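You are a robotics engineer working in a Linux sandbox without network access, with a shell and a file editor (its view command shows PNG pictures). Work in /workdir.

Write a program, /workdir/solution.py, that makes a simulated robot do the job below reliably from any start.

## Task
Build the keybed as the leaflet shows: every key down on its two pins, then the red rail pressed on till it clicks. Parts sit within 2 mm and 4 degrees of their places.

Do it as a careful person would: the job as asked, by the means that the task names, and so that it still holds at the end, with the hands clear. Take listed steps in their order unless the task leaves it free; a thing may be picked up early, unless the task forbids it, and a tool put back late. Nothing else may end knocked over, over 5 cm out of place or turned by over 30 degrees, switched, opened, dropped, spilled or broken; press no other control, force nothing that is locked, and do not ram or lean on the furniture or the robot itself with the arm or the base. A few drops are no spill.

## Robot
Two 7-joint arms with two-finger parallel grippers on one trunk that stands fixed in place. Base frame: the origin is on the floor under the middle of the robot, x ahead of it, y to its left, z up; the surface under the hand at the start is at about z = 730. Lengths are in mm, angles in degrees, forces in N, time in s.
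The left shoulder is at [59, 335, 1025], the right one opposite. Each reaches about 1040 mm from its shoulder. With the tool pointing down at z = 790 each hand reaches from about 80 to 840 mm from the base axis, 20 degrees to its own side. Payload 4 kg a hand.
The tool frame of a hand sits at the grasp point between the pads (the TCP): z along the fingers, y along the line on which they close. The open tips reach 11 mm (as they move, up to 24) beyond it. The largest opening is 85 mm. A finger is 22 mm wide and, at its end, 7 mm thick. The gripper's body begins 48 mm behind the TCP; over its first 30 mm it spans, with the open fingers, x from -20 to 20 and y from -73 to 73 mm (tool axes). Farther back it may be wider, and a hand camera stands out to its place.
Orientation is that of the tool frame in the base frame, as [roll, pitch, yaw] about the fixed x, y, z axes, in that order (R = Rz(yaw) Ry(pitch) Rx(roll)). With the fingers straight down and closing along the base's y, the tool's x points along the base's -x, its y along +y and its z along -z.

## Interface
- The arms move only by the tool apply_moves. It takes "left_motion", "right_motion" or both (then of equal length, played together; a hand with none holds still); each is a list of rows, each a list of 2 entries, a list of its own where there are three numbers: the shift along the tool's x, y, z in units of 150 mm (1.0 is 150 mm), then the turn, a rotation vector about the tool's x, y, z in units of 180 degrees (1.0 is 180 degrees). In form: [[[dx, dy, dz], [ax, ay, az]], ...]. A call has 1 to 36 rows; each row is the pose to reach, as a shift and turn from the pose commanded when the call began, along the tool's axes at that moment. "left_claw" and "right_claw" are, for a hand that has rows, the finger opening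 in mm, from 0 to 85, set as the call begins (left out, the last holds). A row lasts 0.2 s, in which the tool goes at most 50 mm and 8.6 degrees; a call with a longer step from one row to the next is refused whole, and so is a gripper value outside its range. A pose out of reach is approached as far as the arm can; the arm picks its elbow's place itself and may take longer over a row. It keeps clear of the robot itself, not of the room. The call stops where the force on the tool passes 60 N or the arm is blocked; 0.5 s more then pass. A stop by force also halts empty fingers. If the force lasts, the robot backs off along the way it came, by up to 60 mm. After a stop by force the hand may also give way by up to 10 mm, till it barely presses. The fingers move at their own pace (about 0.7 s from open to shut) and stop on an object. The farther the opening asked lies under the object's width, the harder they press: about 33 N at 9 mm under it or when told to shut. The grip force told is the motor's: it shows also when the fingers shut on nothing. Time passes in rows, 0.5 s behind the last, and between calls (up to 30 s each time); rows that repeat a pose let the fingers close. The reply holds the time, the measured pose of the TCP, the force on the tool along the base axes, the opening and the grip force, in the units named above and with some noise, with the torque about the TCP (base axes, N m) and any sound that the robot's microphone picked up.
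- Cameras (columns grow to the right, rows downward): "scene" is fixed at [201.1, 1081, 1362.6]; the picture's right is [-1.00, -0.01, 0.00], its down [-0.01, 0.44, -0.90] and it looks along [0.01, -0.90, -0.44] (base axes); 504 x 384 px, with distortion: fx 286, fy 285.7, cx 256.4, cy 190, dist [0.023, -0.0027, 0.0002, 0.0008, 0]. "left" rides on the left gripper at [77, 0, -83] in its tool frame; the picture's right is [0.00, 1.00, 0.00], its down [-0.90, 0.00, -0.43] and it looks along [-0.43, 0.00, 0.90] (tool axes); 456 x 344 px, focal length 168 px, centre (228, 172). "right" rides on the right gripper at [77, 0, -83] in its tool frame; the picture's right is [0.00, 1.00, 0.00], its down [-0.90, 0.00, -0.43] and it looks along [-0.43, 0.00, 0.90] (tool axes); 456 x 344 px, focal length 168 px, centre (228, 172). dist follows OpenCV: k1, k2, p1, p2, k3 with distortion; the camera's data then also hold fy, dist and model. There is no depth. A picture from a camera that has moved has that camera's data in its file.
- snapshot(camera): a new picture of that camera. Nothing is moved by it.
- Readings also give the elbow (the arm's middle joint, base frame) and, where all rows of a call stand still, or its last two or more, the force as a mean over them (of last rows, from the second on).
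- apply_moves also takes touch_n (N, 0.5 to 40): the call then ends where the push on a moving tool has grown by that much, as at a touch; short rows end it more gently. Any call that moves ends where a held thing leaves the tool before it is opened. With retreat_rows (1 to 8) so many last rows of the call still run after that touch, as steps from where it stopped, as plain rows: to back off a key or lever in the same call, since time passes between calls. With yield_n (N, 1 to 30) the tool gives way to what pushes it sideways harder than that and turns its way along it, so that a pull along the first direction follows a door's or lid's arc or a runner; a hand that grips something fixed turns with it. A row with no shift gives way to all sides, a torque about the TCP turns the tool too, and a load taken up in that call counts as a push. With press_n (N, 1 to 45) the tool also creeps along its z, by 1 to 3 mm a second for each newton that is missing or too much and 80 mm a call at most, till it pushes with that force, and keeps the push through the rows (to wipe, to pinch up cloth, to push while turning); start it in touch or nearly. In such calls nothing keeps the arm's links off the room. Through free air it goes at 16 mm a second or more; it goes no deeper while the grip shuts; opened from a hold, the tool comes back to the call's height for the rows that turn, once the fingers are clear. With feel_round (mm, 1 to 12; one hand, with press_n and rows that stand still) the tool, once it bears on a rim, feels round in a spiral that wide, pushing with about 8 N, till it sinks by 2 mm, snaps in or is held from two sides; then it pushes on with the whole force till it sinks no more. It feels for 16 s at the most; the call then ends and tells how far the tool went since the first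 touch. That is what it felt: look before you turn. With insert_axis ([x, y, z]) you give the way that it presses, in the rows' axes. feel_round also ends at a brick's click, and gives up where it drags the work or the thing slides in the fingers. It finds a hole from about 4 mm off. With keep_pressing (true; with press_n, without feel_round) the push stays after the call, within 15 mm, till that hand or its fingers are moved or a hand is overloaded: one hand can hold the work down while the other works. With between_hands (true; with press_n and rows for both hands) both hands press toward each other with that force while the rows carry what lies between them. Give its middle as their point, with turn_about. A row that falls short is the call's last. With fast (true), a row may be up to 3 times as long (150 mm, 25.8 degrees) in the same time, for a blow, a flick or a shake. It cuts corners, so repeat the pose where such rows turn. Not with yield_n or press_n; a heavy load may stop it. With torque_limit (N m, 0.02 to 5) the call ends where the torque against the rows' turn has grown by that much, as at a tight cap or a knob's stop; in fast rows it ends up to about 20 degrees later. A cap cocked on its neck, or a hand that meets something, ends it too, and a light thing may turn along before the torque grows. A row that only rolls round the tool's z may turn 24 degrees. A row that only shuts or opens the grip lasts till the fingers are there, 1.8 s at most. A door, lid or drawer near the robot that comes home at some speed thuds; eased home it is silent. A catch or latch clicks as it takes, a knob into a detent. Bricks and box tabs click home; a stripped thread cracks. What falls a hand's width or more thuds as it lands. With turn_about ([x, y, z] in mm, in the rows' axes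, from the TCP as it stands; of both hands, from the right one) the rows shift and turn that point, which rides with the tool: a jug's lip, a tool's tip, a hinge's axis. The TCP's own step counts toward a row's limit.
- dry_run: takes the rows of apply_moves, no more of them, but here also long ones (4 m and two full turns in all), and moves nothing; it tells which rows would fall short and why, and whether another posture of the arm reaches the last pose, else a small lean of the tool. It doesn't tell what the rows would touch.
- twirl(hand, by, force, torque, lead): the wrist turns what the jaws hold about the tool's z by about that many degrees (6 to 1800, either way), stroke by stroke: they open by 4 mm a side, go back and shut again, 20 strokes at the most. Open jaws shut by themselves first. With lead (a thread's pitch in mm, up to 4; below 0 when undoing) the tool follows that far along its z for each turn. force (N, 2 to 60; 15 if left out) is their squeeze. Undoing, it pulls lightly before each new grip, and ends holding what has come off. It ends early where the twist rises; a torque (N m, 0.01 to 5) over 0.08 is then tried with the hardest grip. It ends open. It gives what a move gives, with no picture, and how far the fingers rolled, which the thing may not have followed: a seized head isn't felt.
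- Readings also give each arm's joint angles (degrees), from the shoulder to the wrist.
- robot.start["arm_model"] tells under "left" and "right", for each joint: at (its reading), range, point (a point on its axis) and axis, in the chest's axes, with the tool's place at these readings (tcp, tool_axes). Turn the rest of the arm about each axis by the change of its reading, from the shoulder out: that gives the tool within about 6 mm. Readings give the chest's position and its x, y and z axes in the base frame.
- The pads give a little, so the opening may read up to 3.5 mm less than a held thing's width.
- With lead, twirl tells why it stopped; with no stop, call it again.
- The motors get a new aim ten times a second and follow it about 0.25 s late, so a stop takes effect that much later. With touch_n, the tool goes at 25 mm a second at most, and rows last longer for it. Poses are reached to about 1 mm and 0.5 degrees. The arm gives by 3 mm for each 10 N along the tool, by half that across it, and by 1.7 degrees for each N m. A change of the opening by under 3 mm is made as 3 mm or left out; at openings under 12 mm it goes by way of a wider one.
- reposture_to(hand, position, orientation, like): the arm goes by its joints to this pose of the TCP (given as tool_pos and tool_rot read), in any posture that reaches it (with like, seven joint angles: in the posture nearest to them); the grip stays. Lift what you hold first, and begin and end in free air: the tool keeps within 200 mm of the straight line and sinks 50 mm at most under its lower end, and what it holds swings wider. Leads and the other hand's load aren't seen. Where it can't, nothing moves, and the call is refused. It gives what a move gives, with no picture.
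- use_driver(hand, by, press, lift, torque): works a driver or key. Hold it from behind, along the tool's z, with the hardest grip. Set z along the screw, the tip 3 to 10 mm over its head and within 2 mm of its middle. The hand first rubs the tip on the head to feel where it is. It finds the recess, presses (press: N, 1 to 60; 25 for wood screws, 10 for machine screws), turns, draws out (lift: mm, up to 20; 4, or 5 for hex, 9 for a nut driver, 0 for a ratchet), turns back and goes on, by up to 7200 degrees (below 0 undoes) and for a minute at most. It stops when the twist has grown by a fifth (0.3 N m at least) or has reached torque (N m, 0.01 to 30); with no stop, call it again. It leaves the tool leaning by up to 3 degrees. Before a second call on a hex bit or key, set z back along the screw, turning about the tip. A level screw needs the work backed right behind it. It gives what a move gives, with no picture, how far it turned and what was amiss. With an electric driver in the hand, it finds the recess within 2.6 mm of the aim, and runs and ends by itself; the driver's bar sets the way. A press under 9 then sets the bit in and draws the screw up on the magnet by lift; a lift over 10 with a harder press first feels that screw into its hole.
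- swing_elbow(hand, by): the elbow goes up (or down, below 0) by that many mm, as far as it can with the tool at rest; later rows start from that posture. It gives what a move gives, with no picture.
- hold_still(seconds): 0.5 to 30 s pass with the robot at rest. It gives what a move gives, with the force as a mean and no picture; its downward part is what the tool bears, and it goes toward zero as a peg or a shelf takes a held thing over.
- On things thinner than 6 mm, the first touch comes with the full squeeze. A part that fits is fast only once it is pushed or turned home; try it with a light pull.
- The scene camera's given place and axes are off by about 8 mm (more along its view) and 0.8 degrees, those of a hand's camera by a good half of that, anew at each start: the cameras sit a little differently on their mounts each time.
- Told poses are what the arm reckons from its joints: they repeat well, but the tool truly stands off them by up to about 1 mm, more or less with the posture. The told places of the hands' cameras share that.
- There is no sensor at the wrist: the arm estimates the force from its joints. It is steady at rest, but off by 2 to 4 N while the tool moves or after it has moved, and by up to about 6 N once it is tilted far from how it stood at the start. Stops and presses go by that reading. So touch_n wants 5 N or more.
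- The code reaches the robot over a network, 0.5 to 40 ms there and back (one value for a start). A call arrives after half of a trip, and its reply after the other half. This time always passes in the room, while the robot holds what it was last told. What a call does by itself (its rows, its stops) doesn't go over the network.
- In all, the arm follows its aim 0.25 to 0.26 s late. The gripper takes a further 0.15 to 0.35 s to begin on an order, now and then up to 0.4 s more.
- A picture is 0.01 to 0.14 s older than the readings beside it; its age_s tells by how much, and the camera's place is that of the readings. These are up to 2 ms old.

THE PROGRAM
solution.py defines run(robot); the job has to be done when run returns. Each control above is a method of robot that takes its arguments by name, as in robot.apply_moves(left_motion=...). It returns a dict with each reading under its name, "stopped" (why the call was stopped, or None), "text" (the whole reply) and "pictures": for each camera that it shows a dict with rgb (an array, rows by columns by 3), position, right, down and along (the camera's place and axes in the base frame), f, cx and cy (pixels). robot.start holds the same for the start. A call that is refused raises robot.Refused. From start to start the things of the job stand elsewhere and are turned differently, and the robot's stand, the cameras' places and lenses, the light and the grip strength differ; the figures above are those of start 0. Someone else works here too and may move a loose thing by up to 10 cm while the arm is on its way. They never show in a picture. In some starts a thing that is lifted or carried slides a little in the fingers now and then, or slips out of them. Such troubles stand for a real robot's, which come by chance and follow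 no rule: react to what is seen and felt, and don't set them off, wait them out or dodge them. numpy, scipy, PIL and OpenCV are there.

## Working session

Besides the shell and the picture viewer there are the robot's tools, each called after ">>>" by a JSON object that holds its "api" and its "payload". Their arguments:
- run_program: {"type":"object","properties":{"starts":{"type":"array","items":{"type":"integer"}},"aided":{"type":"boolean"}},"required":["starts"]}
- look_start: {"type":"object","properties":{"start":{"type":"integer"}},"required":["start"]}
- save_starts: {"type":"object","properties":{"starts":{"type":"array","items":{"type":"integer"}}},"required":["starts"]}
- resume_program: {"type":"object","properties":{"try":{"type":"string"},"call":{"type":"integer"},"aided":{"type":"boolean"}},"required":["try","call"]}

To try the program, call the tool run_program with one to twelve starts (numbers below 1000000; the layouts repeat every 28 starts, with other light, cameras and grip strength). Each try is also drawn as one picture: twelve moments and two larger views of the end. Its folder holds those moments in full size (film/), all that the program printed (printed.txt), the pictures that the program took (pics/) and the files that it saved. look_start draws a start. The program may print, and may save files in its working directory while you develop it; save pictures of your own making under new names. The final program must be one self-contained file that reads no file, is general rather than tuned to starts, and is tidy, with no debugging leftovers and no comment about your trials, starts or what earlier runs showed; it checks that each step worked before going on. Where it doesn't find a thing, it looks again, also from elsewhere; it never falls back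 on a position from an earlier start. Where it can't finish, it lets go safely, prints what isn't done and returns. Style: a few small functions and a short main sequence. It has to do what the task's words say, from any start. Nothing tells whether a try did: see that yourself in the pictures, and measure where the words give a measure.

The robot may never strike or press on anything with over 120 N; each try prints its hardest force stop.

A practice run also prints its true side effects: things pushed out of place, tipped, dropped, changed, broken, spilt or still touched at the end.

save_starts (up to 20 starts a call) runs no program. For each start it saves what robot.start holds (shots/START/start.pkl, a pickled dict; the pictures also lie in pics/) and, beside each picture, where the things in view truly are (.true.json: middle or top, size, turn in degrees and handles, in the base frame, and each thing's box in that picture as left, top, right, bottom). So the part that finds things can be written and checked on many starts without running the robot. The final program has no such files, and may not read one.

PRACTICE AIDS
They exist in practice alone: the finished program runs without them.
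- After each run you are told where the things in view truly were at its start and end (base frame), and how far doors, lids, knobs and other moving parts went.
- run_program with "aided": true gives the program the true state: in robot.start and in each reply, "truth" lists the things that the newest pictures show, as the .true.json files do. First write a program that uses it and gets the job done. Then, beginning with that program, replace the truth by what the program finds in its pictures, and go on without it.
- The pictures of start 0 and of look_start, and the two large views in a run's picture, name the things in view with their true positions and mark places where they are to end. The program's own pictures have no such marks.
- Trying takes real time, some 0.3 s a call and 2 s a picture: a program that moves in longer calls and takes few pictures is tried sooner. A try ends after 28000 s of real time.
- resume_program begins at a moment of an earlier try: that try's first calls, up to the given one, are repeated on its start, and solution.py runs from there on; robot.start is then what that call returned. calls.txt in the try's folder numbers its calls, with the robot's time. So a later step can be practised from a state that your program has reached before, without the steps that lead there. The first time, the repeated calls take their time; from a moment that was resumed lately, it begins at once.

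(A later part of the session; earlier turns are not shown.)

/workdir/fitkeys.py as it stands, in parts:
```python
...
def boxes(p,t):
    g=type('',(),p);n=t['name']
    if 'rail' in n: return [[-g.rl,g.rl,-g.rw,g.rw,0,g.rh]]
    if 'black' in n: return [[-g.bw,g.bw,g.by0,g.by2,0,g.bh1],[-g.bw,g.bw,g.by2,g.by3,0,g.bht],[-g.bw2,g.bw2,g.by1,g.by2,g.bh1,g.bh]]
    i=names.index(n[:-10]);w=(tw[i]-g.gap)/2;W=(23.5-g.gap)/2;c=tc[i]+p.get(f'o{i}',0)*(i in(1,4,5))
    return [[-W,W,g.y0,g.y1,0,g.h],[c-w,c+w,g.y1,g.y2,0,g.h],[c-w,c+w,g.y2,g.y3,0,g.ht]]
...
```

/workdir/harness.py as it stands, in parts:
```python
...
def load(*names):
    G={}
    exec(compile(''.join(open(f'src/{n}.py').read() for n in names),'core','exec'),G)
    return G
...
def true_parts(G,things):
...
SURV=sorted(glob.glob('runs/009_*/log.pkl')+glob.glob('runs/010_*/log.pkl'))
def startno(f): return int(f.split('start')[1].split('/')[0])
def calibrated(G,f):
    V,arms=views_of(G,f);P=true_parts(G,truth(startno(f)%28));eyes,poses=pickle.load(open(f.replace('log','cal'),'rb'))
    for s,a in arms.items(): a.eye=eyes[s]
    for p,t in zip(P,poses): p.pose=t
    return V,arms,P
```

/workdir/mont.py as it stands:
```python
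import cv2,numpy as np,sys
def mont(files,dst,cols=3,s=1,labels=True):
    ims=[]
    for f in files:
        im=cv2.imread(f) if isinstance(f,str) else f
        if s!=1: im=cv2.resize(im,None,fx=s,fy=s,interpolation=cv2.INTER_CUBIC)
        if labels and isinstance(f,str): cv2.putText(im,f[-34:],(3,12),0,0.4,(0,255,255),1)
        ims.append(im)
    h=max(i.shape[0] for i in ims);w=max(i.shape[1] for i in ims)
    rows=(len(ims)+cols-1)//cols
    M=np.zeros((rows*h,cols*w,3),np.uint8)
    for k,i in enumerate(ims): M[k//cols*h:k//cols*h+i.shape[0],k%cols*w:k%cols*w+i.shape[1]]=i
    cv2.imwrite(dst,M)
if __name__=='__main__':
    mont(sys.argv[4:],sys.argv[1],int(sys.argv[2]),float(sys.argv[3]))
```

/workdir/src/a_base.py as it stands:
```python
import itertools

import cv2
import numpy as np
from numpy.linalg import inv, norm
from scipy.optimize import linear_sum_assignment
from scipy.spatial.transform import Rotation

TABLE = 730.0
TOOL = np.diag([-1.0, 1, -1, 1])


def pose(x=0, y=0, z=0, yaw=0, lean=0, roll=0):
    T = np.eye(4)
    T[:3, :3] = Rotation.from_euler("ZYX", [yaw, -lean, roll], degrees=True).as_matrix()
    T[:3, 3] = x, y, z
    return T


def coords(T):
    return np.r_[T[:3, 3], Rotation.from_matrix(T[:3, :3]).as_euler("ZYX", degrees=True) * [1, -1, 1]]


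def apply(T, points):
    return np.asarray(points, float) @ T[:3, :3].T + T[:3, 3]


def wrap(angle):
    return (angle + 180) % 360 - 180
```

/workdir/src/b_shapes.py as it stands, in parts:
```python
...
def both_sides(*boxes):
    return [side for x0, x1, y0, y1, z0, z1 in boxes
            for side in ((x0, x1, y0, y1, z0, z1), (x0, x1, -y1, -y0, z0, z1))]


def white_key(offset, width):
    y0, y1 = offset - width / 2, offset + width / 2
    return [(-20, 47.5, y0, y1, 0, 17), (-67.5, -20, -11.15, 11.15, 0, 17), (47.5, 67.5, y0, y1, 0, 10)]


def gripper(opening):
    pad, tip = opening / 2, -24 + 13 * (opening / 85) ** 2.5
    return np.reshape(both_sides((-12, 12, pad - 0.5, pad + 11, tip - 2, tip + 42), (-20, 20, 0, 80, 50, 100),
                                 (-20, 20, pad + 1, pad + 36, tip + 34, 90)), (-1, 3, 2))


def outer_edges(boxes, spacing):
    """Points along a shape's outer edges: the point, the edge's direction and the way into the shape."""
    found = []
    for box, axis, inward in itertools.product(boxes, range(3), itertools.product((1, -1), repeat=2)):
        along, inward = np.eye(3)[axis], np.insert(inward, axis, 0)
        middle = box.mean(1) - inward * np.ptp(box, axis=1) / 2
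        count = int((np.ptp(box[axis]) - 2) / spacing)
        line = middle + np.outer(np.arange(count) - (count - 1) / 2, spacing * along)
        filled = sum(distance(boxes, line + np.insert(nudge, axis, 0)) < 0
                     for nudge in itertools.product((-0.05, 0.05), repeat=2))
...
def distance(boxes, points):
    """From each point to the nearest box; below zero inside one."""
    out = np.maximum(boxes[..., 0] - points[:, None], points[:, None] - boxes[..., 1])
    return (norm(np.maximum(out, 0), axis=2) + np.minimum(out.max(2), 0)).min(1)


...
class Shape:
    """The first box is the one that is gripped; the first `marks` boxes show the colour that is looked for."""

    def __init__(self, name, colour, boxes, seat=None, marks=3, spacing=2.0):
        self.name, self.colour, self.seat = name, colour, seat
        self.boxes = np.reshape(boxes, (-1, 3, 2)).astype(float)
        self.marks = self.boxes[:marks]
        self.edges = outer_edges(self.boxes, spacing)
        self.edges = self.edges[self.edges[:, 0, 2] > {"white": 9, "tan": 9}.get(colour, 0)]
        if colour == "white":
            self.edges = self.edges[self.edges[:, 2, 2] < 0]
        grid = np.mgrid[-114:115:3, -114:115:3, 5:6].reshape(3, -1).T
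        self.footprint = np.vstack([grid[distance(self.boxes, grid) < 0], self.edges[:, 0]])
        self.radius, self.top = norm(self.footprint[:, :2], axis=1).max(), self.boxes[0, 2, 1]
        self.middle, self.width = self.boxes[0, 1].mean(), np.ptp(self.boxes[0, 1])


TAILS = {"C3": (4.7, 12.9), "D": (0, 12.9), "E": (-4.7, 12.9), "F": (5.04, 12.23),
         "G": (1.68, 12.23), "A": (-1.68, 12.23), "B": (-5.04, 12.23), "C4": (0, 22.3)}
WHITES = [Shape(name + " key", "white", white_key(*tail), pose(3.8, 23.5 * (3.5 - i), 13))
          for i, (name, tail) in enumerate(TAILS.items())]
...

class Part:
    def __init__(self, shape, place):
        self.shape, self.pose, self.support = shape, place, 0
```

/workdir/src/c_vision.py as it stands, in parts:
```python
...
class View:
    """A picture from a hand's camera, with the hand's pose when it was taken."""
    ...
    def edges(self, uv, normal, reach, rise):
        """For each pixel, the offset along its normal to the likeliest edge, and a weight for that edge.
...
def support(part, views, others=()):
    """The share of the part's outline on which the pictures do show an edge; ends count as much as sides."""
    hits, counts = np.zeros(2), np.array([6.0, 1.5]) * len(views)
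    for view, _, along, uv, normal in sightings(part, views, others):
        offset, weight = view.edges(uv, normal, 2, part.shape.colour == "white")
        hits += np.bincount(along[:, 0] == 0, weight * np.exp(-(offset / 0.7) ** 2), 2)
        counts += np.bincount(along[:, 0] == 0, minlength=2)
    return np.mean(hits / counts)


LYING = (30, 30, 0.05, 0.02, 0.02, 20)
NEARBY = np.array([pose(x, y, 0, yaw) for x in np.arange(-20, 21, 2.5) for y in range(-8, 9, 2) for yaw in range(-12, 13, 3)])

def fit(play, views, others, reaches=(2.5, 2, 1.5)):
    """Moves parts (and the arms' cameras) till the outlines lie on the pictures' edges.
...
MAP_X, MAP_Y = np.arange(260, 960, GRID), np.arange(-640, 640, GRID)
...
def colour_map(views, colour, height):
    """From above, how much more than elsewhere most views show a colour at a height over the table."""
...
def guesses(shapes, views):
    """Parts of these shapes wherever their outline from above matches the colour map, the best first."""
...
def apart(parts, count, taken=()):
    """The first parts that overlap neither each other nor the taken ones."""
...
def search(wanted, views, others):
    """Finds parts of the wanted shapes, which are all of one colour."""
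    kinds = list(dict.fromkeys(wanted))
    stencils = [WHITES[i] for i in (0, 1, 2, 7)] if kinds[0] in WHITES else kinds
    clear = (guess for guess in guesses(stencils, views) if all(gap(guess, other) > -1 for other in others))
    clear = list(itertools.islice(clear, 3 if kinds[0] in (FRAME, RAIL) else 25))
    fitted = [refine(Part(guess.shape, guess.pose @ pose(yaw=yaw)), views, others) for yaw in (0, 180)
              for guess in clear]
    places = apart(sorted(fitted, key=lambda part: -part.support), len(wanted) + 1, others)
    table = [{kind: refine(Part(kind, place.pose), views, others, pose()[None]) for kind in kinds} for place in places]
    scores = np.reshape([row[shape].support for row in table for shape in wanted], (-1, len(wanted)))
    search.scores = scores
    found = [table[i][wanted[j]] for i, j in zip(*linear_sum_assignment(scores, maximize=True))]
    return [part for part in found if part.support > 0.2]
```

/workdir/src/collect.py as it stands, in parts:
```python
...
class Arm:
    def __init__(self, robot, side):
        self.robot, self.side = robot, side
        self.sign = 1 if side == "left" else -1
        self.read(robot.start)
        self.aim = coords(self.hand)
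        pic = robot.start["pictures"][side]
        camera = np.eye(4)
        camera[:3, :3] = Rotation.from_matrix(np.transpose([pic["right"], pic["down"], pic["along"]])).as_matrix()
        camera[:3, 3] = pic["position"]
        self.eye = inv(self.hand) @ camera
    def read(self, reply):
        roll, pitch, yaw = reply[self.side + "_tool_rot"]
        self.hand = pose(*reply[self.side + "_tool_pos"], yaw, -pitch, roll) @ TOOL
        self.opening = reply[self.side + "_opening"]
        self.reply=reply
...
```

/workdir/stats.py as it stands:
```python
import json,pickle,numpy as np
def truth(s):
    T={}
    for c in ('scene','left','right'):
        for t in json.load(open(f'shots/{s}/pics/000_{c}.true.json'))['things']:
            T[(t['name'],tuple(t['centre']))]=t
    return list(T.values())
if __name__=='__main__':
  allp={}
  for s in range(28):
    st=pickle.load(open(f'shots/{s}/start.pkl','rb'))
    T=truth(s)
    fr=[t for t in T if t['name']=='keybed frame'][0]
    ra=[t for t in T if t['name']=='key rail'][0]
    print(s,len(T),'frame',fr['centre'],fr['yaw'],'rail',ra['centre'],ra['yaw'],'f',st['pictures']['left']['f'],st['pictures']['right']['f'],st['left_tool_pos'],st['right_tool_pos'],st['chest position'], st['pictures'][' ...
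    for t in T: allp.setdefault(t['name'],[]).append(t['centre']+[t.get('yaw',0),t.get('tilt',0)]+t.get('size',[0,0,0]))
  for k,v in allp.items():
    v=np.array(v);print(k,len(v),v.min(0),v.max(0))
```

```bash
cd /workdir; python - <<'E'
import re
s=open('src/b_shapes.py').read()
s=s.replace('''(-20, 20, pad + 1, pad + 36, tip + 34, 90)), (-1, 3, 2))''','''(-20, 20, pad + 1, pad + 36, tip + 34, 90)), (-1, 3, 2))


def fingertips(hand):
    """The height of the nearly shut fingers' lowest corner."""
    return apply(hand, [(-11, 0, -FINGER), (11, 0, -FINGER)])[:, 2].min()


def grips(places, height):
    """Hand poses in a part's axes, with the fingertips at these places and down to this height."""
    return np.array([pose(x, y, height + 11 * np.sin(np.radians(abs(lean))), yaw, lean) @ pose(z=FINGER)
                     for x, y in places for yaw in (0, 180) for lean in range(-30, 31, 5)])''')
s=s.replace('''    def __init__(self, name, colour, boxes, seat=None, marks=3, spacing=2.0):
        self.name, self.colour, self.seat = name, colour, seat
''','''    def __init__(self, name, colour, boxes, grips, marks=3, spacing=2.0):
        self.name, self.colour, self.grips = name, colour, grips
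''')
s=s.replace('''        self.middle, self.width = self.boxes[0, 1].mean(), np.ptp(self.boxes[0, 1])''','''        self.width = np.ptp(self.boxes[0, 1])''')
i=s.index('WHITES = [');j=s.index('class Part')
s=s[:i]+'''WHITES = [Shape(name + " key", "white", white_key(*tail), grips([(x, tail[0]) for x in (0, 14, 28)], 11))
          for name, tail in TAILS.items()]
BLACK = Shape("black key", "black", [(-43, 23, -5.95, 5.95, 0.7, 17), (23, 43, -5.95, 5.95, 0.7, 10),
                                     (-37.4, 22, -4.75, 4.75, 17, 28)], grips([(-5, 0), (-20, 0), (8, 0)], 11.5))
RAIL = Shape("rail", "red", [(-112, 112, -12, 12, 0.9, 18)], grips([(24, 0), (-75, 0)], 10))
FRAME = Shape("frame", "tan", both_sides((-64.5, 77.1, 95.3, 112, 7.5, 23.5), (61.8, 68.8, 100.5, 107.5, 23.5, 31.5))
              + [(x, x + 20, -95.3, 95.3, 7.5, 13) for x in (-50.75, -8.7, 51.25)] + [(-79, 79, -112, 112, 0, 7.5)],
              grips(itertools.product((-22, 30), (-103.65, 103.65)), 14.5), marks=2, spacing=3)
LEAFLET = ([(key, pose(3.8, 23.5 * (3.5 - i), 13)) for i, key in enumerate(WHITES)]
           + [(BLACK, pose(28.3, y, 13)) for y in (72.85, 44.65, 3.36, -23.5, -50.36)]
           + [(RAIL, pose(65.3, 0, 23.5, 90))])


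'''+s[j:]
open('src/b_shapes.py','w').write(s)
s=open('src/a_base.py').read()
s=s.replace("TABLE = 730.0\n","TABLE = 730.0\nFINGER = 24.1\n")
open('src/a_base.py','w').write(s)
E
cat > src/d_arm.py <<'E'


# ---------------------------------------------------------------- moving

class Mishap(Exception):
    """A step did not go as it should."""


def raised(T, by):
    return pose(z=by) @ T


class Arm:
    """Poses are the hand's: z up along the fingers, y the way they close, the camera on the side of -x."""

    def __init__(self, robot, side):
        self.robot, self.side, self.sign = robot, side, 1 if side == "left" else -1
        self.shoulder, self.load, self.parked = np.array([59, 335 * self.sign, 1025]), None, False
        self.read(robot.start)
        picture, camera = robot.start["pictures"][side], pose()
        camera[:3, :3] = Rotation.from_matrix(np.transpose([picture[k] for k in ("right", "down", "along")])).as_matrix()
        camera[:3, 3] = picture["position"]
        self.eye, self.aim = inv(self.hand) @ camera, coords(self.hand)

    def read(self, reply):
        roll, pitch, yaw = reply[self.side + "_tool_rot"]
        self.hand = pose(*reply[self.side + "_tool_pos"], yaw, -pitch, roll) @ TOOL
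        self.opening, self.reply = reply[self.side + "_opening"], reply

    def look(self):
        return View(self, self.robot.snapshot(camera=self.side)["pictures"][self.side])

    def wrist(self, hand):
        """The wrist as seen from the shoulder, and how far its last joint is wound (0 to 360)."""
        wrist = hand[..., :3, 3] + 310 * hand[..., :3, 2] - self.shoulder
        turn = np.arctan2(hand[..., 1, 0], hand[..., 0, 0]) - np.arctan2(wrist[..., 1], wrist[..., 0])
        return wrist, (self.sign * np.degrees(turn) + 15) % 360

    def strain(self, hand):
        """0 where a pose is easy for the arm, 1 or more where it is out of reach."""
        wrist, wound = self.wrist(hand)
        span, out = norm(wrist, axis=-1), norm(wrist[..., :2], axis=-1)
        dip = np.arccos(np.clip((span ** 2 + 314 ** 2 - 421 ** 2) / (628 * span), -1, 1)) - np.arcsin(wrist[..., 2] / span)
        outward = np.sum(wrist[..., :2] * hand[..., :2, 2], axis=-1) / out
        bend = np.degrees(np.arccos(np.sin(dip) * hand[..., 2, 2] - np.cos(dip) * outward))
        return np.max([(span - 660) / 60, (370 - out) / 70, (bend - 85) / 20, (30 - bend) / 15,
                       (abs(wound - 180) - 150) / 20], axis=0).clip(0)

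    def follow(self, path, **options):
        """Goes through these coordinates; tells whether something stopped it."""
        self.parked = False
        for first in range(0, len(path), 22):
            aims = path[first:first + 22]
            steps = [inv(pose(*self.aim) @ TOOL) @ pose(*aim) @ TOOL for aim in aims]
            rows = [[(step[:3, 3] / 150).tolist(), (Rotation.from_matrix(step[:3, :3]).as_rotvec() / np.pi).tolist()]
                    for step in steps]
            self.read(self.robot.apply_moves(**{self.side + "_motion": rows}, **options))
            error = self.nearest(self.hand, aims[-1]) - aims[-1]
            stopped = bool(self.reply["stopped"]) or abs(error).max() > 5
            self.aim = aims[-1] + error * (1 if stopped else 0.2)
            if stopped:
                return True
        return False

    @staticmethod
    def nearest(hand, near):
        goal = coords(hand)
        goal[3] = near[3] + wrap(goal[3] - near[3])
        return goal

    @staticmethod
    def line(start, end, step):
        rows = int(max(norm((end - start)[:3]) / step, norm((end - start)[3:]) / 7)) + 1
        return list(np.linspace(start, end, rows + 1)[1:])

    def move(self, hand, step=20, **options):
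        """Goes straight to a pose; tells whether something stopped it."""
        path = self.line(self.aim, self.nearest(hand, self.aim), step)
        return self.follow(path + path[-1:], **options)

    def set_fingers(self, opening):
        self.follow([self.aim] * 2, **{self.side + "_claw": float(opening)})

    def in_reach(self, aim):
        """These coordinates, drawn toward the shoulder or away from it as far as the arm needs."""
        wrist = self.wrist(pose(*aim))[0]
        out = norm(wrist[:2])
        return aim + np.r_[wrist[:2] * (np.clip(out, 300, np.sqrt(718 ** 2 - wrist[2] ** 2)) / out - 1), 0, 0, 0, 0]

    def travel(self, hand, height=130):
        """Goes to a pose by way of the air over the table, turning the way that the wrist can."""
        goal, (wrist, wound) = coords(hand), self.wrist(hand)
        goal[3] = np.degrees(np.arctan2(wrist[1], wrist[0])) + self.sign * (wound - 15)
        up, over = self.aim.copy(), goal.copy()
        up[2], over[2] = max(up[2], TABLE + height), max(over[2], TABLE + height)
        path = self.line(self.aim, up, 30) + self.line(up, over, 35) + self.line(over, goal, 25)
        if self.follow([self.in_reach(aim) for aim in path] + [goal]):
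            raise Mishap(f"the {self.side} arm was stopped on its way")

    def unwind(self):
        """Goes by the joints to the resting place, with the elbow up and the wrist in the middle of its turn."""
        rest = pose(330, 480 * self.sign, 980, 90 * self.sign)
        yaw, pitch, roll = coords(rest @ TOOL)[3:] * [1, -1, 1]
        self.read(self.robot.reposture_to(hand=self.side, position=rest[:3, 3].tolist(), orientation=[roll, pitch, yaw],
                                          like=[-36, 35, -15, 85, 10, 60, 118]))
        self.aim, self.parked = coords(self.hand), True

    def park(self):
        if not self.parked:
            self.travel(pose(330, 480 * self.sign, 980, 90 * self.sign))
        self.parked = True
E
python - <<'E'
import pickle,glob,numpy as np
for f in sorted(glob.glob('/workdir/runs/010_start3[07]/log.pkl')):
    for l in pickle.load(open(f,'rb')): print(l['side'],l['aim'],l['q'])
st=pickle.load(open('/workdir/shots/0/start.pkl','rb'))
print(st['arm_model'])
E
```

```text
left [560. 130. 900.   0. -10.   0.] [6.6, 48.2, -27.9, 66.2, 16.1, 79.0, 148.0]
left [700. 130. 900.   0.  15.   0.] [8.9, 48.5, -23.0, 65.0, 27.4, 57.3, 144.8]
left [720. 400. 900.   0.  15.   0.] [-21.6, 48.5, -30.7, 68.0, 26.9, 54.8, 169.9]
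left [560. 400. 900.   0. -10.   0.] [-24.4, 45.4, -33.3, 74.3, 23.2, 77.2, 170.1]
left [650. 260. 900.  90.   0.   0.] [1.3, 46.1, -11.0, 64.8, 8.4, 69.8, 78.0]
left [480. 260. 900. 180.   0.   0.] [16.5, 25.1, 10.0, 103.8, -5.5, 51.3, -4.0]
left [420. 110. 900.  90.   0.   0.] [21.5, 25.8, -13.6, 103.6, 7.5, 51.5, 51.4]
left [420. 400. 900.  90.   0.   0.] [-18.9, 19.4, -9.8, 113.7, 4.3, 47.2, 96.6]
right [ 560. -130.  900.    0.  -10.    0.] [-5.2, 58.8, -62.4, 66.0, 42.5, 87.6, 131.0]
right [ 700. -130.  900.    0.   15.    0.] [-3.5, 58.1, -57.4, 64.1, 58.0, 69.8, 130.0]
right [ 720. -400.  900.    0.   15.    0.] [-32.2, 58.6, -61.6, 67.4, 55.9, 66.3, 154.9]
right [ 560. -400.  900.    0.  -10.    0.] [-35.4, 55.7, -62.5, 74.1, 44.4, 86.6, 155.3]
right [ 650. -260.  900.  -90.    0.    0.] [-11.3, 52.0, -41.3, 63.7, 32.5, 75.3, 63.4]
right [ 480. -260.  900. -180.    0.    0.] [-7.1, 27.4, -23.2, 102.8, 13.2, 52.3, -22.0]
right [ 420. -110.  900.  -90.    0.    0.] [-0.3, 33.3, -47.3, 102.8, 28.9, 56.8, 31.3]
right [ 420. -400.  900.  -90.    0.    0.] [-48.6, 27.8, -51.4, 112.8, 27.4, 52.3, 73.1]
left [560. 130. 900.   0. -10.   0.] [0.9, 52.0, -42.8, 65.8, 27.4, 81.9, 140.2]
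left [700. 130. 900.   0.  15.   0.] [3.0, 51.6, -37.3, 64.4, 40.1, 61.6, 137.9]
left [720. 400. 900.   0.  15.   0.] [-25.9, 51.5, -41.8, 67.5, 37.4, 58.1, 163.8]
left [560. 400. 900.   0. -10.   0.] [-28.4, 48.0, -42.4, 74.1, 29.6, 79.5, 165.3]
left [650. 260. 900.  90.   0.   0.] [-2.3, 47.1, -19.3, 64.7, 15.2, 70.5, 73.5]
left [480. 260. 900. 180.   0.   0.] [10.2, 25.1, 1.3, 103.6, -0.8, 51.0, -8.3]
left [420. 110. 900.  90.   0.   0.] [14.7, 27.2, -23.4, 103.3, 13.2, 52.3, 46.3]
left [420. 400. 900.  90.   0.   0.] [-27.2, 20.5, -20.6, 113.3, 9.4, 47.8, 91.5]
right [ 560. -130.  900.    0.  -10.    0.] [-5.9, 60.7, -66.7, 65.8, 46.1, 89.7, 129.0]
right [ 700. -130.  900.    0.   15.    0.] [-4.6, 59.8, -61.9, 64.2, 62.0, 71.9, 128.7]
right [ 720. -400.  900.    0.   15.    0.] [-33.3, 60.9, -66.9, 67.1, 60.7, 69.3, 153.3]
right [ 560. -400.  900.    0.  -10.    0.] [-36.3, 57.9, -67.1, 73.7, 47.8, 89.2, 153.2]
right [ 650. -260.  900.  -90.    0.    0.] [-12.4, 53.1, -45.1, 63.5, 35.8, 76.5, 61.7]
right [ 480. -260.  900. -180.    0.    0.] [-10.5, 28.3, -28.4, 102.6, 16.5, 53.1, -24.9]
right [ 420. -110.  900.  -90.    0.    0.] [-2.5, 34.9, -51.6, 102.7, 32.1, 58.3, 28.4]
right [ 420. -400.  900.  -90.    0.    0.] [-52.6, 31.0, -58.7, 112.7, 32.8, 54.7, 67.5]
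{'left': {'at': [-14.22, 22.84, -39.07, 83.6, 14.46, 78.63, 154.51], 'range': [[-175.0, 175.0], [-126.0, 126.0], [-175.0, 175.0], [2.0, 145.0], [-175.0, 175.0], [-117.0, 117.0], [-175.0, 175.0]], 'point': [[60.0, 330.0, -128.4], [58.7, 335.2, 0.0], [136.3, 361.4, 193.9], [213.1, 375.8, 389.3], [395.2, 282.1, 349.9], [488.8, 237.3, 329.0], [488.8, 237.1, 161.5]], 'axis': [[0.0, 0.0, -1.0], [-0.2456, 0.9694, 0.0], [0.3763, 0.0953, 0.9216], [0.3724, 0.8952, -0.2447], [0.885, -0.422, -0.1968], [0.4304, 0.9026, 0.0002], [0.0003, 0.0, -1.0]], 'slides': [False, False, False, False, False, False, False], 'tcp': [488.9, 237.1, 19.5], 'tool_axes': [[-1.0, 0.0, -0.0003], [0.0, 1.0, 0.0], [0.0003, 0.0, -1.0]]}, 'right': {'at': [10.46, 20.56, -27.46, 80.03, 9.43, 81.7, 142.2], 'range': [[-175.0, 175.0], [-126.0, 126.0], [-175.0, 175.0], [2.0, 145.0], [-175.0, 175.0], [-117.0, 117.0], [-175.0, 175.0]], 'point': [[60.0, -330.0, -128.4], [61.0, -335.3, 0.0], [134.8, -328.1, 197.0], [203.7, -309.7, 395.0], [363.0, -178.2, 365.9], [445.7, -113.9, 350.5], [445.5, -113.8, 183.1]], 'axis': [[0.0, 0.0, 1.0], [-0.1816, 0.9834, 0.0], [-0.3454, -0.0638, -0.9363], [-0.5857, 0.7942, 0.162], [-0.782, -0.6063, 0.1448], [-0.6127, 0.7903, -0.0001], [0.0003, 0.0003, 1.0]], 'slides': [False, False, False, False, False, False, False], 'tcp': [445.5, -113.8, 41.0], 'tool_axes': [[-1.0, 0.0002, 0.0003], [0.0002, 1.0, -0.0003], [-0.0003, -0.0003, -1.0]]}}
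```

```bash
cd /workdir; cat > src/e_plan.py <<'E'


# ---------------------------------------------------------------- planning

SURVEY = [(560, 400, 15, -10), (560, 130, 15, -10), (700, 130, 15, 5), (690, 90, 90, 0), (700, 350, 90, 0),
          (750, 400, 180, -25), (740, 130, 180, -25), (480, 260, 180, 0), (420, 400, 90, 0), (420, 110, 90, 0)]
CAMERA = np.reshape([-100, 0, -25, 25, 60, 110], (1, 3, 2))
HOVER = 45


class Bench:
    """The arms, and what is known of the table: the frame with what sits on it, the loose parts and the mat."""

    def __init__(self, robot):
        self.arms = [Arm(robot, "left"), Arm(robot, "right")]
        self.frame, self.loose, self.missing = None, [], [shape for shape, _ in LEAFLET]
        self.spots, self.wall, self.luck = None, None, np.random.default_rng(0)

    @property
    def parts(self):
        return [self.frame] + self.loose

    def use(self, arm):
        for other in self.arms:
            if other is not arm:
                other.park()
        return arm


def tour(bench):
    """Pictures of the whole table, from somewhat other places each time."""
    views = []
    for arm in bench.arms:
        for x, y, yaw, lean in SURVEY + bench.luck.uniform(-1, 1, (len(SURVEY), 4)) * [15, 30, 5, 2]:
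            bench.use(arm).travel(pose(x, y * arm.sign, 900, yaw * arm.sign, lean))
            views.append(arm.look())
    return views


def survey(bench):
    """Finds the frame, the loose parts and the mat; while nothing is built, also how the cameras sit."""
    views, found = tour(bench), []
    frame = bench.frame.shape if bench.frame else FRAME
    eyes = {arm: EYE for arm in bench.arms if frame is FRAME}
    if eyes:
        for shapes, count in (([RAIL], 1), (STENCILS, 8), ([BLACK], 3)):
            found += apart(guesses(shapes, views), count, found)
        fit({**dict.fromkeys(found, LYING), **eyes}, views, found, (8, 6, 5, 4, 3, 2, 2))
    found = search([frame], views, [])
    if not found:
        raise Mishap("the frame is not to be seen")
    for colour in ("red", "white", "black"):
        found += search([shape for shape in bench.missing if shape.colour == colour], views, found)
    fit({**dict.fromkeys(found, LYING), **eyes}, views, found)
    bench.frame, bench.loose = found[0], found[1:]
    find_mat(bench, views)


def find_mat(bench, views):
    """Notes spots on the green mat, and its far edge, behind which the leaflets stand."""
    green = cv2.morphologyEx((colour_map(views, "green", 0) > GREEN).astype("u1"), cv2.MORPH_OPEN, np.ones((5, 5)))
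    count, labels, sizes, _ = cv2.connectedComponentsWithStats(green)
    cells = np.argwhere(np.isin(labels, 1 + np.flatnonzero(sizes[1:, cv2.CC_STAT_AREA] > 800)))
    bench.mat = cv2.convexHull(np.c_[MAP_X[cells[:, 0]], MAP_Y[cells[:, 1]]].astype("f4"))
    bench.wall = max(bench.mat[:, 0, 0].max() - 10, *(apply(p.pose, p.shape.footprint)[:, 0].max() for p in bench.parts))


def effort(bench, arm, places, grips):
    """For each place of a part and each grip on it, how hard it is to get the hand there; 1 is too hard."""
    hands = places[:, None] @ grips
    corners = np.array([corner for box in [*gripper(25), *CAMERA] for corner in itertools.product(*box)])
    ahead = (hands[..., 0, :3] - hands[..., 2, :3] / 2) @ corners.T
    beyond = ahead.max(-1) + hands[..., 0, 3] - (hands[..., 2, 3] - TABLE) / 2 - bench.wall
    return np.max([arm.strain(hands), arm.strain(raised(hands, HOVER)), (beyond + 5) / 25], axis=0)


def crowding(bench, part):
    """For each grip on a lying part, how near the hand comes to other parts; 1 is touching."""
    hand = np.vstack([gripper(part.shape.width + 10), CAMERA])
    points = np.vstack([pose(z=-500)[:3, 3]] + [apply(other.pose, other.shape.edges[::2, 0]) for other in bench.parts
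                                                  if other is not part])
    points = points[(norm(points - part.pose[:3, 3], axis=1) < part.shape.radius + 120) | (points[:, 2] < 0)]
    return np.array([1 - distance(hand, apply(inv(part.pose @ grip), points)).min() / 5 for grip in part.shape.grips]).clip(0)


def prices(*efforts):
    efforts = np.array(np.broadcast_arrays(*efforts))
    return np.sum(efforts ** 2 + 10 * (efforts > 1), axis=0)


def best_carry(bench, part, goals, extra=0):
    """The cheapest way to bring a part to one of the goals: its price, the arm, the grip and the goal."""
    grips, crowd = part.shape.grips, crowding(bench, part)
    liking = 2 * (1 - grips[:, 2, 2]) + np.arange(len(grips)) // 26 * 0.03
    table = np.array([prices(crowd, effort(bench, arm, part.pose[None], grips), effort(bench, arm, goals, grips))
                      for arm in bench.arms]) + liking + np.reshape(extra, (-1, 1))
    arm, goal, grip = np.unravel_index(table.argmin(), table.shape)
    return table.min(), bench.arms[arm], grips[grip], goals[goal]


def onward(bench, shape, places, goal):
    """For each place, the price of carrying a part from there to the goal."""
    return np.min([prices(effort(bench, arm, places, shape.grips), effort(bench, arm, goal[None], shape.grips))
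                   + 2 * (1 - shape.grips[:, 2, 2]) for arm in bench.arms], axis=(0, 2))


def free_places(bench, part, others, margin=14):
    """Poses on the mat in which the part lies clear of the others."""
    taken = cKDTree(np.vstack([apply(other.pose, other.shape.footprint)[:, :2] for other in others if other is not part]))
    spots = [(x, y) for x in range(340, 800, 25) for y in range(-500, 501, 25)
             if cv2.pointPolygonTest(bench.mat, (x, y), True) > 25]
    places = np.array([pose(x, y, TABLE, yaw) for x, y in spots for yaw in range(0, 360, 15)])
    points = part.shape.footprint[::9, :2] @ places[:, :2, :2].transpose(0, 2, 1) + places[:, None, :2, 3]
    return places[taken.query(points, distance_upper_bound=margin)[0].min(1) > margin]
E
python - <<'E'
s=open('/workdir/src/a_base.py').read()
s=s.replace("from scipy.spatial.transform","from scipy.spatial import cKDTree\nfrom scipy.spatial.transform")
open('/workdir/src/a_base.py','w').write(s)
s=open('/workdir/src/c_vision.py').read()
s=s.replace("    search.scores = scores\n","")
s=s.replace("stencils = [WHITES[i] for i in (0, 1, 2, 7)] if kinds[0] in WHITES else kinds","stencils = STENCILS if kinds[0] in WHITES else kinds")
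s=s.replace("LYING = (30, 30, 0.05, 0.02, 0.02, 20)\n","LYING, EYE = (30, 30, 0.05, 0.02, 0.02, 20), (4, 4, 4, 0.6, 0.6, 0.6)\nSTENCILS = [WHITES[i] for i in (0, 1, 2, 7)]\n")
s=s.replace("3 if kinds[0] in (FRAME, RAIL) else 25","3 if kinds[0].colour in (\"tan\", \"red\") else 25")
s=s.replace("    kinds = list(dict.fromkeys(wanted))\n","    kinds = list(dict.fromkeys(wanted))\n    if not kinds:\n        return []\n")
open('/workdir/src/c_vision.py','w').write(s)
E
cat > t9.py <<'E'
from harness import *
G=load('a_base','b_shapes','c_vision','d_arm','e_plan');globals().update(G)
ims=[]
for f in SURV:
    V,arms,P=calibrated(G,f)
    g=colour_map(V,'green',0)
    print(startno(f),np.nanpercentile(g,[5,25,50,75,95]).round(2))
    ims.append(cv2.applyColorMap(np.clip(128+np.nan_to_num(g)*400,0,255).astype('u1'),cv2.COLORMAP_JET)[::-1,::-1].copy())
mont(ims,'v/a.png',3,0.7)
E
python t9.py
```

```text
28 [-0.16 -0.08  0.    0.07  0.22]
29 [-0.2  -0.05  0.    0.03  0.2 ]
30 [-0.21 -0.04  0.    0.06  0.31]
33 [-0.19 -0.07  0.    0.04  0.25]
37 [-0.13 -0.06 -0.    0.06  0.18]
38 [-0.17 -0.05  0.02  0.07  0.19]
39 [-0.2  -0.08  0.01  0.08  0.34]
42 [-0.21 -0.05  0.01  0.07  0.29]
44 [-0.21 -0.08  0.01  0.13  0.23]
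46 [-0.18 -0.06  0.03  0.1   0.3 ]
49 [-0.17 -0.06  0.02  0.08  0.27]
52 [-0.16 -0.06  0.01  0.09  0.3 ]
55 [-0.19 -0.08  0.    0.05  0.29]
```

View /workdir/v/a.png

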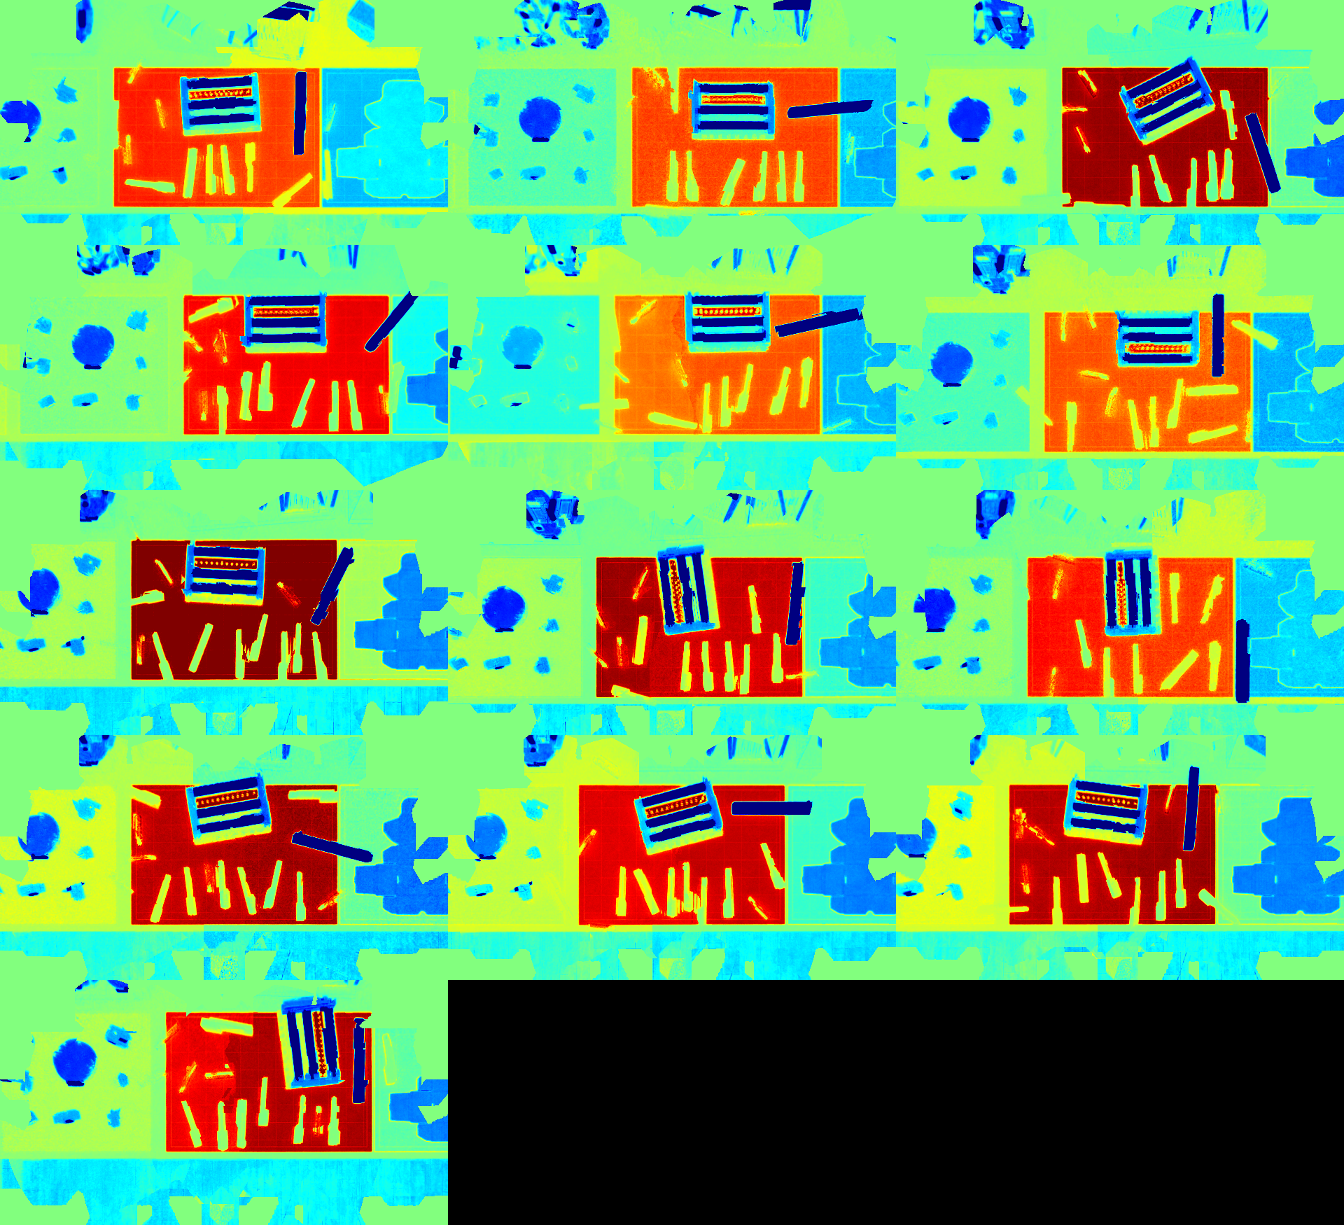

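```bash
cd /workdir; python - <<'E'
s=open('src/e_plan.py').read()
i=s.index('def find_mat');j=s.index('def effort')
s=s[:i]+'''def find_mat(bench, views):
    """Notes the green mat's outline, and how far out the hands may go: behind the mat stand the leaflets."""
    green = colour_map(views, "green", 0)
    green = cv2.morphologyEx((green > 0.7 * np.nanpercentile(green, 95)).astype("u1"), cv2.MORPH_OPEN, np.ones((3, 3)))
    _, labels, sizes, _ = cv2.connectedComponentsWithStats(green)
    cells = np.argwhere(labels == 1 + sizes[1:, cv2.CC_STAT_AREA].argmax())
    bench.mat = cv2.convexHull(np.c_[MAP_X[cells[:, 0]], MAP_Y[cells[:, 1]]].astype("f4"))
    bench.wall = max(bench.mat[:, 0, 0].max() - 10, *(apply(p.pose, p.shape.footprint)[:, 0].max() for p in bench.parts))


'''+s[j:]
open('src/e_plan.py','w').write(s)
E
cat > t10.py <<'E'
from harness import *
G=load('a_base','b_shapes','c_vision','d_arm','e_plan');globals().update(G)
class Rob: pass
def bench_of(s):
    r=Rob();r.start=pickle.load(open(f'shots/{s}/start.pkl','rb'))
    b=Bench(r);P=true_parts(G,truth(s));b.frame=[p for p in P if p.shape is FRAME][0];b.loose=[p for p in P if p.shape is not FRAME]
    V=[View(a,r.start['pictures'][a.side]) for a in b.arms]
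    find_mat(b,V+V)
    return b
if __name__=='__main__':
  for s in range(int(sys.argv[1]),28,2):
    b=bench_of(s);t=time.time();line=f'{s} fr {coords(b.frame.pose)[[0,1,3]].round()} wall {b.wall:.0f} '
    for shape,seat in LEAFLET:
        goal=b.frame.pose@seat
        seatp=min(prices(effort(b,a,goal[None],shape.grips)).min() for a in b.arms)
        c=[(best_carry(b,p,goal[None]),p) for p in b.loose if p.shape is shape]
        (price,arm,grip,_),p=min(c,key=lambda c:c[0][0])
        pk=min(prices(effort(b,a,p.pose[None],shape.grips),crowding(b,p)).min() for a in b.arms)
        line+=f' {price:.1f}' if price<10 else f' [{shape.name[:2]} pick {pk:.1f} seat {seatp:.1f}]'
        b.loose.remove(p)
    print(line,f'{time.time()-t:.0f}s',flush=True)
E
(python t10.py 0 > a0.txt & python t10.py 1 > a1.txt; wait); sort -n a0.txt a1.txt
```

```text
0 fr [656.   8.   4.] wall 795  0.0 0.0 0.0 0.0 0.0 0.0 0.1 0.0 0.0 0.1 0.0 0.2 [bl pick 0.0 seat 0.0] 1.1 1s
1 fr [ 639. -180.    0.] wall 772  0.0 0.0 0.0 0.1 0.0 0.0 0.0 0.0 0.0 0.0 0.1 0.2 [bl pick 0.0 seat 0.0] 0.0 1s
2 fr [ 661. -135.   27.] wall 781  0.0 0.1 0.0 1.0 0.0 0.0 0.1 0.0 0.0 0.1 0.3 [bl pick 0.0 seat 0.0] [bl pick 0.0 seat 0.0] 0.5 1s
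3 fr [691. -23.   0.] wall 838  0.0 0.1 0.1 0.1 0.0 0.8 0.0 0.0 0.1 0.1 0.1 0.1 0.2 [ra pick 0.0 seat 0.6] 1s
4 fr [649.  10.   0.] wall 768  0.0 0.0 0.0 0.0 0.0 0.0 0.0 0.0 0.0 0.0 0.0 0.0 1.5 0.6 1s
5 fr [ 729. -181.    1.] wall 838  0.3 0.0 0.3 0.0 0.2 [A  pick 0.0 seat 0.0] 0.2 0.0 0.1 0.3 0.6 1.3 [bl pick 0.0 seat 0.0] [ra pick 0.0 seat 11.9] 1s
6 fr [ 663. -162.    5.] wall 812  0.0 0.0 0.0 0.0 0.0 1.0 0.0 0.0 0.0 0.0 0.0 [bl pick 0.0 seat 0.0] [bl pick 0.0 seat 0.0] 0.3 1s
7 fr [687. -48.   7.] wall 809  0.0 0.0 0.0 0.0 0.0 0.2 0.0 [C4 pick 0.0 seat 0.0] 0.1 0.1 0.2 0.2 1.0 [ra pick 0.1 seat 0.4] 1s
8 fr [680. -84.   0.] wall 838  0.0 0.0 0.0 0.0 0.0 0.0 0.0 [C4 pick 0.0 seat 0.0] 0.1 0.0 0.2 0.2 0.5 [ra pick 0.0 seat 0.3] 1s
9 fr [ 731. -160.    1.] wall 811  0.3 0.0 0.2 0.2 0.0 0.0 0.0 1.5 0.1 0.1 0.2 [bl pick 0.0 seat 0.0] [bl pick 0.0 seat 0.0] [ra pick 0.0 seat 12.0] 1s
10 fr [ 689. -105.  180.] wall 805  0.0 0.0 0.1 0.0 0.0 0.1 0.0 0.0 0.0 0.0 0.1 0.1 0.1 0.0 1s
11 fr [711.  -4.  -3.] wall 901  0.0 0.1 0.2 0.3 0.1 0.1 0.0 0.0 0.1 0.1 0.1 0.1 0.2 [ra pick 0.0 seat 0.8] 1s
12 fr [ 659. -163.   -8.] wall 798  0.1 0.0 0.0 0.0 0.0 0.0 0.5 0.0 0.0 0.0 0.0 0.3 [bl pick 0.0 seat 0.0] 0.1 1s
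13 fr [708. -88.  -4.] wall 810  0.1 0.1 0.3 0.0 0.0 0.0 0.0 0.0 0.1 0.2 0.4 0.3 [bl pick 0.0 seat 0.0] [ra pick 0.0 seat 0.5] 1s
14 fr [663. -46.  98.] wall 784  0.0 0.0 0.0 0.0 0.2 0.2 1.5 0.9 0.0 0.0 0.0 0.1 0.3 0.0 1s
15 fr [ 693. -117.  180.] wall 806  0.0 [D  pick 0.0 seat 0.0] 0.0 0.0 0.0 0.1 0.0 0.0 0.0 0.5 1.1 [bl pick 0.0 seat 0.0] [bl pick 0.0 seat 0.0] 0.0 1s
16 fr [655. -35.  93.] wall 779  0.0 0.0 0.0 0.0 0.0 0.3 0.4 0.8 0.0 0.0 0.2 0.3 [bl pick 11.2 seat 0.0] 0.0 1s
17 fr [ 635. -211.   -5.] wall 762  0.0 0.0 0.0 0.3 0.0 0.0 0.0 0.0 0.0 0.0 0.0 0.0 0.5 0.0 1s
18 fr [737. -13.  10.] wall 833  0.1 0.2 0.1 0.2 0.2 0.1 [B  pick 11.2 seat 0.0] 1.3 0.1 0.1 0.2 0.8 [bl pick 0.0 seat 0.0] [ra pick 0.0 seat 11.3] 1s
19 fr [ 671. -102.   14.] wall 779  0.0 0.0 0.0 0.0 0.2 0.0 0.0 0.0 0.0 0.1 0.2 [bl pick 0.0 seat 0.0] [bl pick 11.9 seat 0.0] [ra pick 0.0 seat 0.1] 1s
20 fr [693. -35.   2.] wall 808  0.0 0.1 0.1 0.0 0.0 0.2 0.0 0.0 0.1 0.1 0.1 0.2 [bl pick 0.0 seat 0.0] 1.4 1s
21 fr [718. -19.  15.] wall 890  0.0 0.1 0.1 0.1 0.3 0.1 0.3 0.1 0.1 0.1 0.7 0.9 [bl pick 12.9 seat 0.0] [ra pick 0.2 seat 0.3] 1s
22 fr [ 721. -158.   10.] wall 817  0.1 0.0 0.1 0.0 0.2 0.0 0.3 0.0 0.1 0.0 0.8 1.6 [bl pick 0.0 seat 0.0] [ra pick 0.0 seat 12.5] 1s
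23 fr [663. -81.   5.] wall 750  0.0 0.0 0.1 0.0 0.0 0.0 0.0 0.0 0.1 0.1 0.4 1.5 [bl pick 0.0 seat 0.0] 0.6 1s
24 fr [733.  36.  -7.] wall 852  1.0 0.5 0.1 0.1 0.1 0.1 0.2 0.1 0.1 0.1 0.2 0.2 0.2 [ra pick 0.0 seat 11.1] 1s
25 fr [623. -81.   1.] wall 758  0.0 0.0 0.0 0.0 0.0 0.0 0.0 0.0 0.0 0.0 0.1 0.2 0.2 0.0 1s
26 fr [680. -62.  -2.] wall 784  0.0 0.0 0.5 0.0 0.1 0.0 0.0 0.0 0.1 0.1 0.0 0.1 0.2 0.8 1s
27 fr [ 764. -244.  -84.] wall 883  [C3 pick 11.4 seat 15.8] [D  pick 0.0 seat 13.8] [E  pick 0.0 seat 12.2] [F  pick 0.0 seat 11.6] 0.7 0.1 0.0 0.0 [bl pick 0.0 seat 14.8] [bl pick 0.0 seat 13.0] [bl pick 0.0 seat 11.1] [bl pick 0.0 seat 0.4] [bl pick 0.0 seat 0.0] 0.0 1s
```

```bash
cd /workdir; cat > t11.py <<'E'
from t10 import *
for s in range(28):
    b=bench_of(s)
    for p in b.loose:
        sh=p.shape;cr=crowding(b,p)
        E=np.array([effort(b,a,p.pose[None],sh.grips)[0] for a in b.arms]);pr=prices(E,cr)
        if pr.min()>0.6:
            i,j=np.unravel_index(pr.argmin(),pr.shape);a=b.arms[i];h=p.pose@sh.grips[j]
            print(s,sh.name,coords(p.pose)[[0,1,3]].round(),'wall',round(b.wall),'mat',b.mat[:,0,0].max(),a.side,coords(sh.grips[j]).round(),'crowd',cr[j].round(2),'eff',E[i,j].round(2),'strain',a.strain(h).round(2),a.strain(raised(h,45)).round(2), 'min crowd',cr.min().round(2))
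E
python t11.py
```

```text
16 black key [761. 169.  73.] wall 779 mat 768.0 left [ 4.  0. 37.  0. 10.  0.] crowd 0.0 eff 1.1 strain 1.02 1.1 min crowd 0.0
18 B key [ 775. -252.   90.] wall 833 mat 812.0 right [18. -5. 37.  0. 25.  0.] crowd 0.0 eff 1.08 strain 1.03 1.08 min crowd 0.0
19 black key [769. 129.  84.] wall 779 mat 764.0 left [-16.   0.  37.   0. -10.   0.] crowd 0.0 eff 1.36 strain 1.25 1.32 min crowd 0.0
21 black key [861. 186.  56.] wall 890 mat 820.0 left [-32.   0.  38.   0.  30.   0.] crowd 0.0 eff 1.71 strain 1.68 1.71 min crowd 0.0
27 C3 key [ 809.  -18. -101.] wall 883 mat 864.0 right [ 40.   5.  37.   0. -30.   0.] crowd 0.0 eff 1.17 strain 1.14 1.17 min crowd 0.0
```

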